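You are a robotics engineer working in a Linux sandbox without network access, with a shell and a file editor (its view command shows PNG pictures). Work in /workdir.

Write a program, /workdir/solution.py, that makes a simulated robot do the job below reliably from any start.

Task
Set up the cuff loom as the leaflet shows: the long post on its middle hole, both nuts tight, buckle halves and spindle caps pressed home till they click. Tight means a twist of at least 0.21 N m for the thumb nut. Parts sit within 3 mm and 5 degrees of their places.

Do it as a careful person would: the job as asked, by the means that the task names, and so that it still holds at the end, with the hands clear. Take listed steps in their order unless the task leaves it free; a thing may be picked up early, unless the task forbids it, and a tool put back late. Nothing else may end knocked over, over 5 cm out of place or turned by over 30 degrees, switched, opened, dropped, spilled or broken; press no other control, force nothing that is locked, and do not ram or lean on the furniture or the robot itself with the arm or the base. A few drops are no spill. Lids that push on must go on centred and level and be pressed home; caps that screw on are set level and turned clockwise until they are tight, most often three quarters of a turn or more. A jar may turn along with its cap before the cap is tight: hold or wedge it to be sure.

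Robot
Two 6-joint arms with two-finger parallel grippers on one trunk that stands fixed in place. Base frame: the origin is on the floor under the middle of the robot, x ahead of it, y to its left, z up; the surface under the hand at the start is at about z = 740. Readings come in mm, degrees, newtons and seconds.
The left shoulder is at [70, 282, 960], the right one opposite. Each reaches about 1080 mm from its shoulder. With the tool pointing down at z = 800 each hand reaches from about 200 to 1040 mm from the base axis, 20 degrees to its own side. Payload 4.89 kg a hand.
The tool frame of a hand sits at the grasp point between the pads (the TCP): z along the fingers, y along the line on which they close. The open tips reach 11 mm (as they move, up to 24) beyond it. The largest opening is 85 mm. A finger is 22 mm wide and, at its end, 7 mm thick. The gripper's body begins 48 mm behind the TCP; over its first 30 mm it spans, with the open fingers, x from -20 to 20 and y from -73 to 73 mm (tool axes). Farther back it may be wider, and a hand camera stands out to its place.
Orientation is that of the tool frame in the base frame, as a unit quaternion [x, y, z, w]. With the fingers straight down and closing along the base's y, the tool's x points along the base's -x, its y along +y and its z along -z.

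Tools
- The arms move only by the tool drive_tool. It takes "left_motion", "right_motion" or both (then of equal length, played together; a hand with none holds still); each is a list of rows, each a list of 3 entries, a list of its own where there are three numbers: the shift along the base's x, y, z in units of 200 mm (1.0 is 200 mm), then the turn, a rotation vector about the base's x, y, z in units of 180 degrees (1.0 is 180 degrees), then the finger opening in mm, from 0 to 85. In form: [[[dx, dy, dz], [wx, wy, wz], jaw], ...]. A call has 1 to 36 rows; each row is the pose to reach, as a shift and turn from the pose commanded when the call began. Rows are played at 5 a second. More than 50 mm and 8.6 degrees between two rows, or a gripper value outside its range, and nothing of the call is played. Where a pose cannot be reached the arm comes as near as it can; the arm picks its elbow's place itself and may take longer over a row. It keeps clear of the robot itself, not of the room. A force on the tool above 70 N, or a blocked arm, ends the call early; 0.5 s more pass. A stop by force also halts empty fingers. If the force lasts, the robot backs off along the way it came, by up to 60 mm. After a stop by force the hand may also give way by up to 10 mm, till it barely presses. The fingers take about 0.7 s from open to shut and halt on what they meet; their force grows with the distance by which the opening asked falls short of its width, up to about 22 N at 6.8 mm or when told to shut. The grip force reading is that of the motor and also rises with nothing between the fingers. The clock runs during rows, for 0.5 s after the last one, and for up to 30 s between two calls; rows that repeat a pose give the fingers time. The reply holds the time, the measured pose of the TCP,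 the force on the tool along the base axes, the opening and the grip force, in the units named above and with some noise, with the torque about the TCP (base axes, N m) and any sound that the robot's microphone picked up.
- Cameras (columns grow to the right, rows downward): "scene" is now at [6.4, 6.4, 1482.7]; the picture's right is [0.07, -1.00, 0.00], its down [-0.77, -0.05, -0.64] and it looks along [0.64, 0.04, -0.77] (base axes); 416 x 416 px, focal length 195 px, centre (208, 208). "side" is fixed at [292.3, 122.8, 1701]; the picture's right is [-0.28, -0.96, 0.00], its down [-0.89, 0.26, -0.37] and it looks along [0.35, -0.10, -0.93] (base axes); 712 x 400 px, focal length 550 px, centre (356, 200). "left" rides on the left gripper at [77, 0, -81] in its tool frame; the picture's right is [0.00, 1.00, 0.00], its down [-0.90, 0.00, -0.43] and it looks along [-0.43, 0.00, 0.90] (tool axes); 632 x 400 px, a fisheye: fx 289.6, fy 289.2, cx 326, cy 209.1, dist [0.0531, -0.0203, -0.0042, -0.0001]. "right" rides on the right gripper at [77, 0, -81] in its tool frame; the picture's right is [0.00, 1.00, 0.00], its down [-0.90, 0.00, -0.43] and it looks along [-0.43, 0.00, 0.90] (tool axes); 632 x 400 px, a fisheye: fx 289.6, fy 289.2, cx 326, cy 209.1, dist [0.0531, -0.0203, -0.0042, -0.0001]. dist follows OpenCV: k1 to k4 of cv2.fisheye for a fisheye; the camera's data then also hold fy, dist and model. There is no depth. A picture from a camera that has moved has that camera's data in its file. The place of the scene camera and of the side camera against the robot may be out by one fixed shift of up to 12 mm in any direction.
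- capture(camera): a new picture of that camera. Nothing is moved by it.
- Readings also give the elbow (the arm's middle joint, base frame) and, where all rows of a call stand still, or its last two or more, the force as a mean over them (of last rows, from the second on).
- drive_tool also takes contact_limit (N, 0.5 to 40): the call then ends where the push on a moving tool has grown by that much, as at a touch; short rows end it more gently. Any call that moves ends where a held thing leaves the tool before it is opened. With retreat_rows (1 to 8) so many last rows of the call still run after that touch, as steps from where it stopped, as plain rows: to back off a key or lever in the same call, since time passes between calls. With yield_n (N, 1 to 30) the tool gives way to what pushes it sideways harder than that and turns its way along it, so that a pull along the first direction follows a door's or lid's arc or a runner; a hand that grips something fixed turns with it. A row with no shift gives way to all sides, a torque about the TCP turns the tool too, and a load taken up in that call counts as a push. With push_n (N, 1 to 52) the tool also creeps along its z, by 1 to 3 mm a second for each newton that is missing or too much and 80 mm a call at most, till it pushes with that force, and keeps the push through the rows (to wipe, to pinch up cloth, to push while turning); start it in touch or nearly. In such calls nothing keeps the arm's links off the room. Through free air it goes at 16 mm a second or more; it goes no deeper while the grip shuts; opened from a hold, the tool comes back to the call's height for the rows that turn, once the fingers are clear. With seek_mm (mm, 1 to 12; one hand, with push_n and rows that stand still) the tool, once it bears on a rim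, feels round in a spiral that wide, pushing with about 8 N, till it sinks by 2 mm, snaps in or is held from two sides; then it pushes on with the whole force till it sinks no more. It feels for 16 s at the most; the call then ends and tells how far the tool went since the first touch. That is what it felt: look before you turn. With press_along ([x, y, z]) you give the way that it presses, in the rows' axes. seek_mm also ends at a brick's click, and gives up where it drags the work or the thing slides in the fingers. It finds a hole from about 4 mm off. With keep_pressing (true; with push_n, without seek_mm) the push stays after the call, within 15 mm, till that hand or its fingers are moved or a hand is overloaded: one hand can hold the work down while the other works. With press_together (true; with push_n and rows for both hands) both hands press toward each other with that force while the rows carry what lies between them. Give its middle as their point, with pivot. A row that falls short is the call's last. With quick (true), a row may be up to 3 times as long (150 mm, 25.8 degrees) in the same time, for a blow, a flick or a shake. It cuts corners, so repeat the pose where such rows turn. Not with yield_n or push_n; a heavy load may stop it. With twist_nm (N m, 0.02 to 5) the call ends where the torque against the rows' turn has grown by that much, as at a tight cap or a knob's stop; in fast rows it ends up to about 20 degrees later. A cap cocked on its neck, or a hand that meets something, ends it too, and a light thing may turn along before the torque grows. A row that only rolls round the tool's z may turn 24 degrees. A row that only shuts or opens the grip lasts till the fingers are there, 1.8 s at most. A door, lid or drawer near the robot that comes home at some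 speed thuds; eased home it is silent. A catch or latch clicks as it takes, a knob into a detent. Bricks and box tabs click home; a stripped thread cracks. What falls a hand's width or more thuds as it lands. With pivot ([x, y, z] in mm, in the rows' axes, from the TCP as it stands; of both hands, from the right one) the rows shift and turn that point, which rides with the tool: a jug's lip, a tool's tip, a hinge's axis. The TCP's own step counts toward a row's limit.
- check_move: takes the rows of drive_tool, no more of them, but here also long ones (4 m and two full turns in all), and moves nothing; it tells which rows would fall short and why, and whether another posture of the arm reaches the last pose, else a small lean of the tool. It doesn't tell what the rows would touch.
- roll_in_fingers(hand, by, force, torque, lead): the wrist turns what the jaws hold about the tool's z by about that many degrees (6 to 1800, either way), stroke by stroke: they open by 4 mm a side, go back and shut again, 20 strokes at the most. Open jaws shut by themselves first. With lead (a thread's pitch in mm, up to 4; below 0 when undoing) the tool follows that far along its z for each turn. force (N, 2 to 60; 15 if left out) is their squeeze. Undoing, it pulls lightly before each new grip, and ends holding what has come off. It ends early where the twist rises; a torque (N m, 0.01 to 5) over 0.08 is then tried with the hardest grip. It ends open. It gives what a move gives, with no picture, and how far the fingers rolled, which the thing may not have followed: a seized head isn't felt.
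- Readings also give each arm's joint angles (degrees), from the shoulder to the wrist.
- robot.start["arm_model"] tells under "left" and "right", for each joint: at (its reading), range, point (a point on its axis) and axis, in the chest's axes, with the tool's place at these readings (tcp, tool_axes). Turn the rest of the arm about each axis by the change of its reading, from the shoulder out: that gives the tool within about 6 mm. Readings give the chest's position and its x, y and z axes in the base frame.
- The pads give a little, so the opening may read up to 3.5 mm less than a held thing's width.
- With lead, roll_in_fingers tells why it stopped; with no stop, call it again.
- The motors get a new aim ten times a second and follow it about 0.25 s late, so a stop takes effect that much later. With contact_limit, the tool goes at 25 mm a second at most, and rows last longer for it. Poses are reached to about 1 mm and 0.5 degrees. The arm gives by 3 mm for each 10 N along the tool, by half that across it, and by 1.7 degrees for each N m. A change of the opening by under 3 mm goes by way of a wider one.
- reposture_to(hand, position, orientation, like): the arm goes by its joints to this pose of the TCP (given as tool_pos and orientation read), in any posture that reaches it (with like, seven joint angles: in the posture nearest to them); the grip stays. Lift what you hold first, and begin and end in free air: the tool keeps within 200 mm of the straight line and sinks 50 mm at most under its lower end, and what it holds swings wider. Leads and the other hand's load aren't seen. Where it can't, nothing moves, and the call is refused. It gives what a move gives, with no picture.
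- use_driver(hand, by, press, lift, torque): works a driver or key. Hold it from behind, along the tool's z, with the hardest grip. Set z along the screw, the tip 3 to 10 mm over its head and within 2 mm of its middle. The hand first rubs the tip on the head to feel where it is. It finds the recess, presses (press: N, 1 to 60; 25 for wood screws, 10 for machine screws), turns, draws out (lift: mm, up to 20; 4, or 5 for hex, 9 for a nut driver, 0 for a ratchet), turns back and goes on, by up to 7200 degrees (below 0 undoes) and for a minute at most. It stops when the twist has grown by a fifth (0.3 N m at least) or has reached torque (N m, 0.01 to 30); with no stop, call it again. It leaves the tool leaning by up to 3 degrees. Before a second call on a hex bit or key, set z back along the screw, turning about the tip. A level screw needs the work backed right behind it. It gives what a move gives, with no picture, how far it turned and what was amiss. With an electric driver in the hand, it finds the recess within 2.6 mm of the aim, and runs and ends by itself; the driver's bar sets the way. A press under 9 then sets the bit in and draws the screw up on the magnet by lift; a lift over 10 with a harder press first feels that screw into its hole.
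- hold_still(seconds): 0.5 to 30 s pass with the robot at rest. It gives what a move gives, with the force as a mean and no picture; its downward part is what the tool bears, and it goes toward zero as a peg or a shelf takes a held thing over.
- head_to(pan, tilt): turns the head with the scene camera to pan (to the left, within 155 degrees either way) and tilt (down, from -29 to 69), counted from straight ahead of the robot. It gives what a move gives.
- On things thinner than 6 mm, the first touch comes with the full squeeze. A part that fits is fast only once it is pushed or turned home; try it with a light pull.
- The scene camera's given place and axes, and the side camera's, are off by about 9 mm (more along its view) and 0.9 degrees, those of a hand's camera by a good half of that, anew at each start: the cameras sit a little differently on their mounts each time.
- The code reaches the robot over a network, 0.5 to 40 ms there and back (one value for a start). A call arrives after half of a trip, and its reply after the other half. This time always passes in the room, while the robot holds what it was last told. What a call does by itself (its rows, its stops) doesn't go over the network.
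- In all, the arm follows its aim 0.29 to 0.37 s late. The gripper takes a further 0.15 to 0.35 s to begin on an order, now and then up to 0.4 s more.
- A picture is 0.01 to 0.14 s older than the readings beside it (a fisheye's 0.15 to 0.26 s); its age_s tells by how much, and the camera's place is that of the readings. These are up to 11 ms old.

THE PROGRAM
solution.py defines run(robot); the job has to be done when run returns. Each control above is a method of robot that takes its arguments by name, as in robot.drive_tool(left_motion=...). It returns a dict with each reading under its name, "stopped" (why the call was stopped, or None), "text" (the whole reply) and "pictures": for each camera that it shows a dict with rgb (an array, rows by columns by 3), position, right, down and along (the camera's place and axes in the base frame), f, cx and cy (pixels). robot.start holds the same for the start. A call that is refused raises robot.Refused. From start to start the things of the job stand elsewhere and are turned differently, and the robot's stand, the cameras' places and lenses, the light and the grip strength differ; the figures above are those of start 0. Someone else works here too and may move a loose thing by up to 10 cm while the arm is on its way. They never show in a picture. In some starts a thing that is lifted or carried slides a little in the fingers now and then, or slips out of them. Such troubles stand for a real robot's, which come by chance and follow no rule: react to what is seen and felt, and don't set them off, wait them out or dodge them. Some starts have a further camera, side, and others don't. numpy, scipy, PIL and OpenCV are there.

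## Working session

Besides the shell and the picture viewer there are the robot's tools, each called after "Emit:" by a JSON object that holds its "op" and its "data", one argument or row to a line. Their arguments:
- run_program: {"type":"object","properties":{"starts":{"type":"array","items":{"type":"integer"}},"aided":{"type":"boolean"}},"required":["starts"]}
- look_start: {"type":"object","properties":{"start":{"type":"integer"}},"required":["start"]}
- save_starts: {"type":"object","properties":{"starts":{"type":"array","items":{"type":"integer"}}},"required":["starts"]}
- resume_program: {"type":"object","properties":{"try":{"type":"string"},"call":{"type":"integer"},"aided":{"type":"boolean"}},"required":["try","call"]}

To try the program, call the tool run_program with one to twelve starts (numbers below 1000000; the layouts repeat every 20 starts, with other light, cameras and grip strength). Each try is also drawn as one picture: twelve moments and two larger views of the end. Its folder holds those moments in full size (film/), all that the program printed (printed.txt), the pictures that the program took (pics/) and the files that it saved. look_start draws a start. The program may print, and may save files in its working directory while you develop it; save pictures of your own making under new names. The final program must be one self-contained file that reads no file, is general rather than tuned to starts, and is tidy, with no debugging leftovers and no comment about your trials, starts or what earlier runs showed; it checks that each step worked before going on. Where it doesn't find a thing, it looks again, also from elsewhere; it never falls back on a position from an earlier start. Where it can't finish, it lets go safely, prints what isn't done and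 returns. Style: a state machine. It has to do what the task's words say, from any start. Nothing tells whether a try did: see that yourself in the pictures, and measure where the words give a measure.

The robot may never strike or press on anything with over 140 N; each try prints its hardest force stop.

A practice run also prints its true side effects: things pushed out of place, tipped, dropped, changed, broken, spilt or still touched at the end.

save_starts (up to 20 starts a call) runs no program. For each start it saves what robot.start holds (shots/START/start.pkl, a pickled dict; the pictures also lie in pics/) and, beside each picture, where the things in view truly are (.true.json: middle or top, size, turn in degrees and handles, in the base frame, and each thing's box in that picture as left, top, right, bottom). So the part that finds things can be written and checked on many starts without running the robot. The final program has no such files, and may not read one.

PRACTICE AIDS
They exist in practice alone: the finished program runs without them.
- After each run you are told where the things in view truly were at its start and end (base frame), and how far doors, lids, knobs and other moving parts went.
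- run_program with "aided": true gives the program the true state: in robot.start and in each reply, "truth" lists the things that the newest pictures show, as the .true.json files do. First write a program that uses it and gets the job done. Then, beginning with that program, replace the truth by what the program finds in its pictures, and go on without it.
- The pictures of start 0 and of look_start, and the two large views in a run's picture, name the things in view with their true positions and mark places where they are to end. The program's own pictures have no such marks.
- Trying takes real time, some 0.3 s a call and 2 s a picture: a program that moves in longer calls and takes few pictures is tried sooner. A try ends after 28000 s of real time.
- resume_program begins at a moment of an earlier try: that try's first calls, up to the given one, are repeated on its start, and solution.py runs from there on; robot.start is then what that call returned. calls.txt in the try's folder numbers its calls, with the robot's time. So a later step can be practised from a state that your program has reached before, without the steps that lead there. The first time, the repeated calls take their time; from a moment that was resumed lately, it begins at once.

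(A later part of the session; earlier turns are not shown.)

```bash
cd /workdir; awk '/STATE locate/{f=1} f' runs/017_start42/log.txt | cut -c1-250 | head -120
```

```text
STATE locate short post t61
   #24 l t96 [ 432.4  541.6 1000.9] yaw -179.9 tilt 0.2 F [ 0.1 -0.9  0.2] Tz 0.0 w 85.3 j6 -38.1 
   #25 r t102 [ 745.4 -234.5  888. ] yaw 77.3 tilt 0.1 F [-0.8 -0.9  0.4] Tz 0.03 w 68.4 j6 107.1 
   #26 capture pic 11
     settle locate short post merit 0.93 [ 744.27 -235.86  740.  ] yaw -102.8 tilt 0.0 moved [-0.41 -1.24  0.  ] truth-est [ 0.08 -0.26 -0.55] tilt 90
STATE pick short post t102
   #27 r t104 [ 743.9 -235.1  887.1] yaw 77.3 tilt 0.1 F [-0.9 -0.2 -0.4] Tz -0.01 w 56.7 j6 107.0 
   #28 r t111 [ 743.9 -236.8  782. ] yaw 76.8 tilt 0.4 F [1.2 0.  0.8] Tz 0.0 w 56.7 j6 107.2 {'contact_limit': 4}
   #29 r t113 [ 744.1 -236.8  782.1] yaw 76.8 tilt 0.4 F [-0.1 -0.5  0.9] Tz 0.01 w 39.8 j6 107.2 
   #30 r t115 [ 744.3 -238.   880.7] yaw 76.8 tilt 0.3 F [-0.2  0.9 -1.1] Tz 0.0 w 39.8 j6 107.1 
     in_hand [ 0.66  0.   42.11] lean [0. 0.]
STATE aim short post t115
   #31 r t118 [550.4 -18.6 882.1] yaw 83.7 tilt 0.3 F [ 1.   0.3 -1.5] Tz 0.0 w 39.8 j6 123.4 
   #32 capture pic 12
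     settle aim short post merit 0.94 [549.89 -19.08 839.59] yaw -96.1 tilt 2.5 moved [-0.21  0.12 -1.14] truth-est [-0.02  0.4   0.6 ] tilt 90
     bed share 0.82 [540.98 -99.28 740.  ] yaw -96.6 tilt 0.0 moved [-0.28  0.09  0.  ]
     in_hand [-0.52 -0.21 42.52] lean [2.43 0.09]
STATE insert short post t118
   #33 r t120 [558.4  40.  882.2] yaw 83.1 tilt 2.5 F [-0.3  0.1 -1.1] Tz -0.02 w 39.8 j6 127.6 
   #34 r t123 [555.9  38.7 834.7] yaw 83.1 tilt 2.5 F [-0.1  0.7 -1.8] Tz 0.02 w 39.8 j6 127.6 {'contact_limit': 4}
   #35 r t124 [557.4  39.6 830.7] yaw 83.1 tilt 2.5 F [ 1.1 -0.7 -2.1] Tz 0.0 w 39.8 j6 127.6 
   #36 r t125 [557.3  39.5 829.3] yaw 83.1 tilt 2.5 F [ 0.2  0.9 -2. ] Tz -0.02 w 39.8 j6 127.6 
   #37 r t126 [557.3  38.6 826.9] yaw 83.1 tilt 2.4 F [-0.4 -0.6 -1.1] Tz -0.01 w 39.8 j6 127.4 
   #38 r t129 [557.9  40.8 822.7] yaw 83.6 tilt 2.5 F [ 1.1 -0.7 -0.1] Tz -0.03 w 39.8 j6 127.2 {'contact_limit': 4} | stopped in row 8 (right hand): the force on the tool changed by as much as was asked; the commanded pose now lies on the row's line
PRINT short post: stopped 22.2 mm short of its place
   #39 r t130 [557.   40.9 830.1] yaw 83.6 tilt 2.3 F [ 1.   0.1 -1.5] Tz -0.03 w 39.8 j6 127.2 
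   #40 r t131 [558.3  40.3 882.1] yaw 83.6 tilt 2.3 F [-0.4 -0.4 -1.4] Tz 0.02 w 39.8 j6 127.1 
STATE aim short post t131
   #41 r t133 [548.9 -18.4 882.2] yaw 83.2 tilt 2.2 F [-0.4 -0.7 -2.4] Tz 0.02 w 39.8 j6 123.4 
   #42 capture pic 13
     settle aim short post merit 0.93 [549.03 -17.24 839.64] yaw -96.6 tilt 0.2 moved [-0.02 -0.04 -0.01] truth-est [ 0.17 -0.21  0.83] tilt 92
     bed share 0.82 [541.4  -99.31 740.  ] yaw -96.6 tilt 0.0 moved [ 0.42 -0.03  0.  ]
     in_hand [-0.47 -0.21 42.58] lean [2.26 0.08]
STATE insert short post t133
   #43 r t135 [559.9  39.3 882.4] yaw 83.1 tilt 2.5 F [ 0.6  0.2 -1.6] Tz -0.01 w 39.8 j6 127.4 
   #44 r t138 [558.2  38.  834.2] yaw 83.1 tilt 2.4 F [ 0.4  0.6 -1.9] Tz 0.0 w 39.8 j6 127.4 {'contact_limit': 4}
   #45 r t139 [558.3  39.2 830.6] yaw 83.1 tilt 2.0 F [ 0.4 -0.3 -1.1] Tz 0.0 w 39.8 j6 127.5 
   #46 r t140 [559.7  40.2 829. ] yaw 83.1 tilt 2.4 F [ 0.5  0.2 -1. ] Tz -0.02 w 39.8 j6 127.5 
   #47 r t142 [558.4  39.  827.6] yaw 83.1 tilt 2.4 F [ 0.   0.  -1.8] Tz -0.03 w 39.8 j6 127.5 
   #48 r t146 [557.9  39.2 800.3] yaw 83.4 tilt 1.9 F [-0.3  0.1  0.1] Tz 0.03 w 39.8 j6 127.3 {'contact_limit': 4} | stopped in row 20 (right hand): the force on the tool changed by as much as was asked; the commanded pose now lies on the row's line
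STATE release short post t146
   #49 r t148 [557.   40.3 800.1] yaw 83.4 tilt 1.9 F [-0.9 -0.5 -0.1] Tz -0.03 w 56.5 j6 127.4 
   #50 r t150 [555.1  37.5 905.6] yaw 83.4 tilt 0.3 F [ 0.3 -0.3  0.4] Tz -0.02 w 56.5 j6 127.8 
STATE check short post t150
   #51 capture pic 14
     settle measure short post merit 0.85 [557.42  41.25 758.  ] yaw -96.3 tilt 0.0 moved [-0.25  0.5   0.  ] truth-est [ 0.77  0.32 -0.55] tilt 90
PRINT short post: done
STATE choose short post t150
STATE locate long post t150
   #52 r t158 [737.5 151.2 883.7] yaw -88.4 tilt 0.3 F [ 0.  -0.7 -0.6] Tz 0.0 w 68.3 j6 -60.2 
   #53 capture pic 15
     settle locate long post merit 0.93 [736.75 152.08 740.  ] yaw 91.6 tilt 0.0 moved [-0.13  0.5   0.  ] truth-est [ 0.39 -0.3  -0.55] tilt 90
STATE pick long post t158
   #54 r t160 [737.1 153.5 884. ] yaw -88.4 tilt 0.2 F [-0.2 -0.2  0.4] Tz 0.02 w 56.3 j6 -59.9 
   #55 r t167 [738.  153.2 783.1] yaw -88.4 tilt 0.2 F [ 0.2 -0.4 -0.6] Tz 0.03 w 56.3 j6 -60.0 {'contact_limit': 4}
   #56 r t169 [738.  153.2 783.2] yaw -88.4 tilt 0.3 F [-0.1  0.2  0.4] Tz -0.04 w 40.1 j6 -60.0 
   #57 r t170 [738.2 152.5 883.6] yaw -88.4 tilt 0.3 F [ 0.1  0.  -1.6] Tz 0.01 w 40.1 j6 -60.0 
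     in_hand [ 1.08  0.   43.19] lean [0. 0.]
STATE aim long post t170
   #58 r t174 [ 536.5 -137.4  883.4] yaw -96.6 tilt 0.2 F [ 0.6  0.6 -1.5] Tz 0.0 w 40.1 j6 -66.7 
   #59 capture pic 16
     settle aim long post merit 0.89 [ 536.01 -138.41  840.21] yaw 83.0 tilt 0.3 moved [-0.37  0.   -0.06] truth-est [-0.4   0.06  0.3 ] tilt 90
     bed share 0.92 [541.23 -99.34 740.  ] yaw -96.6 tilt 0.0 moved [-0.17 -0.04  0.  ]
     in_hand [ 1.05  0.25 43.19] lean [ 0.13 -0.09]
STATE insert long post t174
   #60 r t176 [ 528.5 -199.7  884. ] yaw -96.2 tilt 0.2 F [ 1.1 -0.8 -1.6] Tz 0.01 w 40.1 j6 -73.7 
   #61 r t179 [ 531.4 -196.9  832.7] yaw -96.1 tilt 0.4 F [ 0.  -0.5 -2.2] Tz 0.01 w 40.1 j6 -73.3 {'contact_limit': 4}
   #62 r t180 [ 530.2 -197.9  832.2] yaw -96.6 tilt 0.4 F [ 0.5 -0.6 -2.7] Tz 0.0 w 40.1 j6 -72.9 
   #63 r t181 [ 529.9 -198.9  829.6] yaw -96.1 tilt 0.3 F [-0.7 -0.3 -2.7] Tz 0.02 w 40.1 j6 -73.5 
   #64 r t182 [ 530.  -198.3  827.7] yaw -96.1 tilt 0.5 F [-0.8  0.5 -1.6] Tz -0.02 w 40.1 j6 -73.7 
   #65 r t187 [ 530.3 -198.6  801.5] yaw -96.6 tilt 0.7 F [-0.9  0.3  0. ] Tz 0.01 w 40.1 j6 -73.0 {'contact_limit': 4} | stopped in row 19 (right hand): the force on the tool changed by as much as was asked; the commanded pose now lies on the row's 
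STATE release long post t187
   #66 r t188 [ 530.3 -198.5  801.6] yaw -96.6 tilt 0.7 F [ 0.3 -0.7 -0.5] Tz -0.01 w 56.6 j6 -73.0 
   #67 r t190 [ 528.5 -198.   904.3] yaw -96.6 tilt 0.2 F [-0.2 -0.5  1.1] Tz 0.01 w 56.6 j6 -73.0 
STATE check long post t190
   #68 capture pic 17
     settle measure long post merit 0.90 [ 529.2  -199.53  758.  ] yaw 82.8 tilt 0.0 moved [-0.82 -0.11  0.  ] truth-est [ 0.64  0.09 -0.55] tilt 90
PRINT long post: done
STATE choose long post t190
STATE locate nut of the short post t190
   #69 r t196 [ 431.2 -539.9 1000.3] yaw -180.0 tilt 0.3 F [ 0.  -0.1  0. ] Tz -0.02 w 56.6 j6 -38.0 
   #70 l t203 [815.1  32.5 865.8] yaw 150.0 tilt 0.2 F [-0.1  0.1  0.5] Tz 0.0 w 57.4 j6 -12.0 
   #71 capture pic 18
     settle locate thumb nut merit 0.86 [816.23  32.65 740.  ] yaw 0.0 tilt 0.0 moved [-0.53  0.13  0.  ] truth-est [-0.23  0.35 -0.5 ] tilt 0
STATE pick nut of the short post t203
   #72 l t205 [816.3  32.4 865.3] yaw 150.0 tilt 0.2 F [-1.   0.5  0.2] Tz 0.02 w 45.2 j6 -12.0 
   #73 l t211 [817.4  32.8 770.3] yaw 149.9 tilt 0.3 F [ 0.1 -0.6  0.4] Tz -0.02 w 45.2 j6 -12.2 {'contact_limit': 4}
   #74 l t213 [817.4  32.8 770.3] yaw 149.9 tilt 0.5 F [-0.8  0.3 -0.6] Tz 0.02 w 27.8 j6 -12.2 
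   #75 l t215 [818.3  32.8 871.4] yaw 149.9 tilt 0.3 F [-1.6 -0.1 -1.7] Tz 0.02 w 27.8 j6 -12.2 
     in_hand [ 1.   0.  30.3] lean [0. 0.]
STATE aim nut of the short post t215
   #76 l t218 [607.6  79.8 869.8] yaw 173.5 tilt 0.3 F [ 0.9 -0.2 -0.9] Tz 0.0 w 27.8 j6 13.4 
   #77 capture pic 19
     settle aim thumb nut merit 0.91 [606.9   79.95 839.19] yaw 23.6 tilt 0.4 moved [ 0.25 -0.03 -0.31] truth-est [0.04 0.07 0.31] tilt 1
     bed share 0.86 [541.8  -99.42 740.  ] yaw -96.6 tilt 0.0 moved [ 0.57 -0.07  0.  ]
     in_hand [ 0.83  0.   30.61] lean [-0.65 -0.01]
STATE insert nut of the short post t218
   #78 l t220 [564.2  83.5 870.2] yaw 173.5 tilt 0.7 F [ 0.6  0.2 -1.3] Tz -0.01 w 27.8 j6 14.5 
   #79 l t223 [562.   84.9 821.5] yaw 173.0 tilt 0.6 F [ 0.2  0.8 -0.2] Tz 0.02 w 27.8 j6 14.0 {'contact_limit': 4}
   #80 l t224 [562.9  83.7 818.7] yaw 173.5 tilt 0.6 F [ 1.1 -0.1 -1.7] Tz 0.03 w 27.8 j6 14.6 
   #81 l t225 [564.2  84.8 817.7] yaw 173.5 tilt 0.7 F [-0.6  0.4 -0.4] Tz -0.01 w 27.8 j6 14.2 
   #82 l t226 [562.9  84.5 814.4] yaw 173.0 tilt 0.7 F [ 0.3  0.  -1.3] Tz 0.0 w 27.8 j6 14.0 
   #83 l t229 [563.7  84.2 803.9] yaw 173.5 tilt 0.7 F [ 0.2  0.  -0.1] Tz -0.01 w 27.8 j6 14.5 {'contact_limit': 4} | stopped in row 11 (left hand): the force on the tool changed by as much as was asked; the commanded pose now lies on the row's line
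STATE fasten nut of the short post t229
   #84 l t230 [563.6  83.6 803.8] yaw 128.0 tilt 0.2 F [-3.1 -3.   0.3] Tz 0.05 w 27.8 j6 -31.2 
   #85 l t232 [563.6  83.6 803.8] yaw 127.8 tilt 0.1 F [0.8 0.1 0.1] Tz 0.02 w 38.0 j6 -31.3 
   #86 l t233 [564.8  85.2 803.9] yaw -140.5 tilt 0.2 F [ 0.3  0.5 -0.1] Tz -0.02 w 38.0 j6 60.3 
   #87 l t243 [562.9  83.3 803.5] yaw 128.0 tilt 0.4 F [0.4 0.  0.1] Tz 0.04 w 38.4 j6 -30.9 {'twist_nm': 0.12}
   #88 l t245 [564.3  84.2 804. ] yaw -141.4 tilt 0.3 F [ 0.2 -0.1  0.9] Tz -0.02 w 38.4 j6 59.6 
   #89 l t255 [562.5  85.1 802. ] yaw 128.2 tilt 0.3 F [ 0.5 -0.1  0.3] Tz 0.01 w 38.4 j6 -31.0 {'twist_nm': 0.12}
   #90 l t256 [563.9  83.8 801.7] yaw -141.4 tilt 0.3 F [0.5 0.3 0.7] Tz 0.01 w 38.4 j6 59.5 
   #91 l t266 [564.4  84.4 802.1] yaw 128.4 tilt 0.1 F [-0.7  0.6 -0.3] Tz -0.02 w 38.4 j6 -30.8 {'twist_nm': 0.12}
   #92 l t268 [563.5  83.3 801.6] yaw -141.4 tilt 0.2 F [ 0.3 -0.2  0. ] Tz 0.01 w 38.4 j6 59.7 
   #93 l t275 [563.5  85.1 801. ] yaw -141.9 tilt 0.3 F [-0.3  0.  -0.3] Tz 0.0 w 27.8 j6 59.0 {'twist_nm': 0.12} | stopped in row 25 (left hand): the torque grew by the amount asked; the commanded pose is now the measured one
   #94 l t277 [563.5  85.1 801. ] yaw -141.9 tilt 0.3 F [-0.2  0.   0.9] Tz -0.02 w 38.6 j6 59.0 
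   #95 l t278 [564.5  83.9 800.2] yaw -141.4 tilt 0.3 F [0.5 0.9 0.8] Tz 0.0 w 38.6 j6 59.6 
   #96 l roll_in_fingers t295 [563.5  84.  801.4] yaw 136.5 tilt 0.9 F [-0.3  0.2  0.6] Tz 0.05 w 41.9 j6 -22.8 {'hand': 'left', 'by': 80, 'lead': 1.25, 'torque': 0.32} | fingers rolled: 80.0 | strokes: 3
   #97 l t297 [563.6  84.2 799.4] yaw -141.8 tilt 0.2 F [-0.3 -0.4  0.2] Tz 0.03 w 38.1 j6 59.2 
   #98 l t300 [561.5  86.  800.7] yaw 156.9 tilt 0.4 F [ 0.1 -0.1  0.4] Tz -0.01 w 37.4 j6 -2.5 {'twist_nm': 0.12} | stopped in row 10 (left hand): the torque grew by the amount asked; the commanded pose is now the measured one
   #99 l t300 [561.5  86.1 800.6] yaw 157.2 tilt 0.3 F [-0.6  0.2 -0.4] Tz -0.01 w 37.4 j6 -2.2 
```

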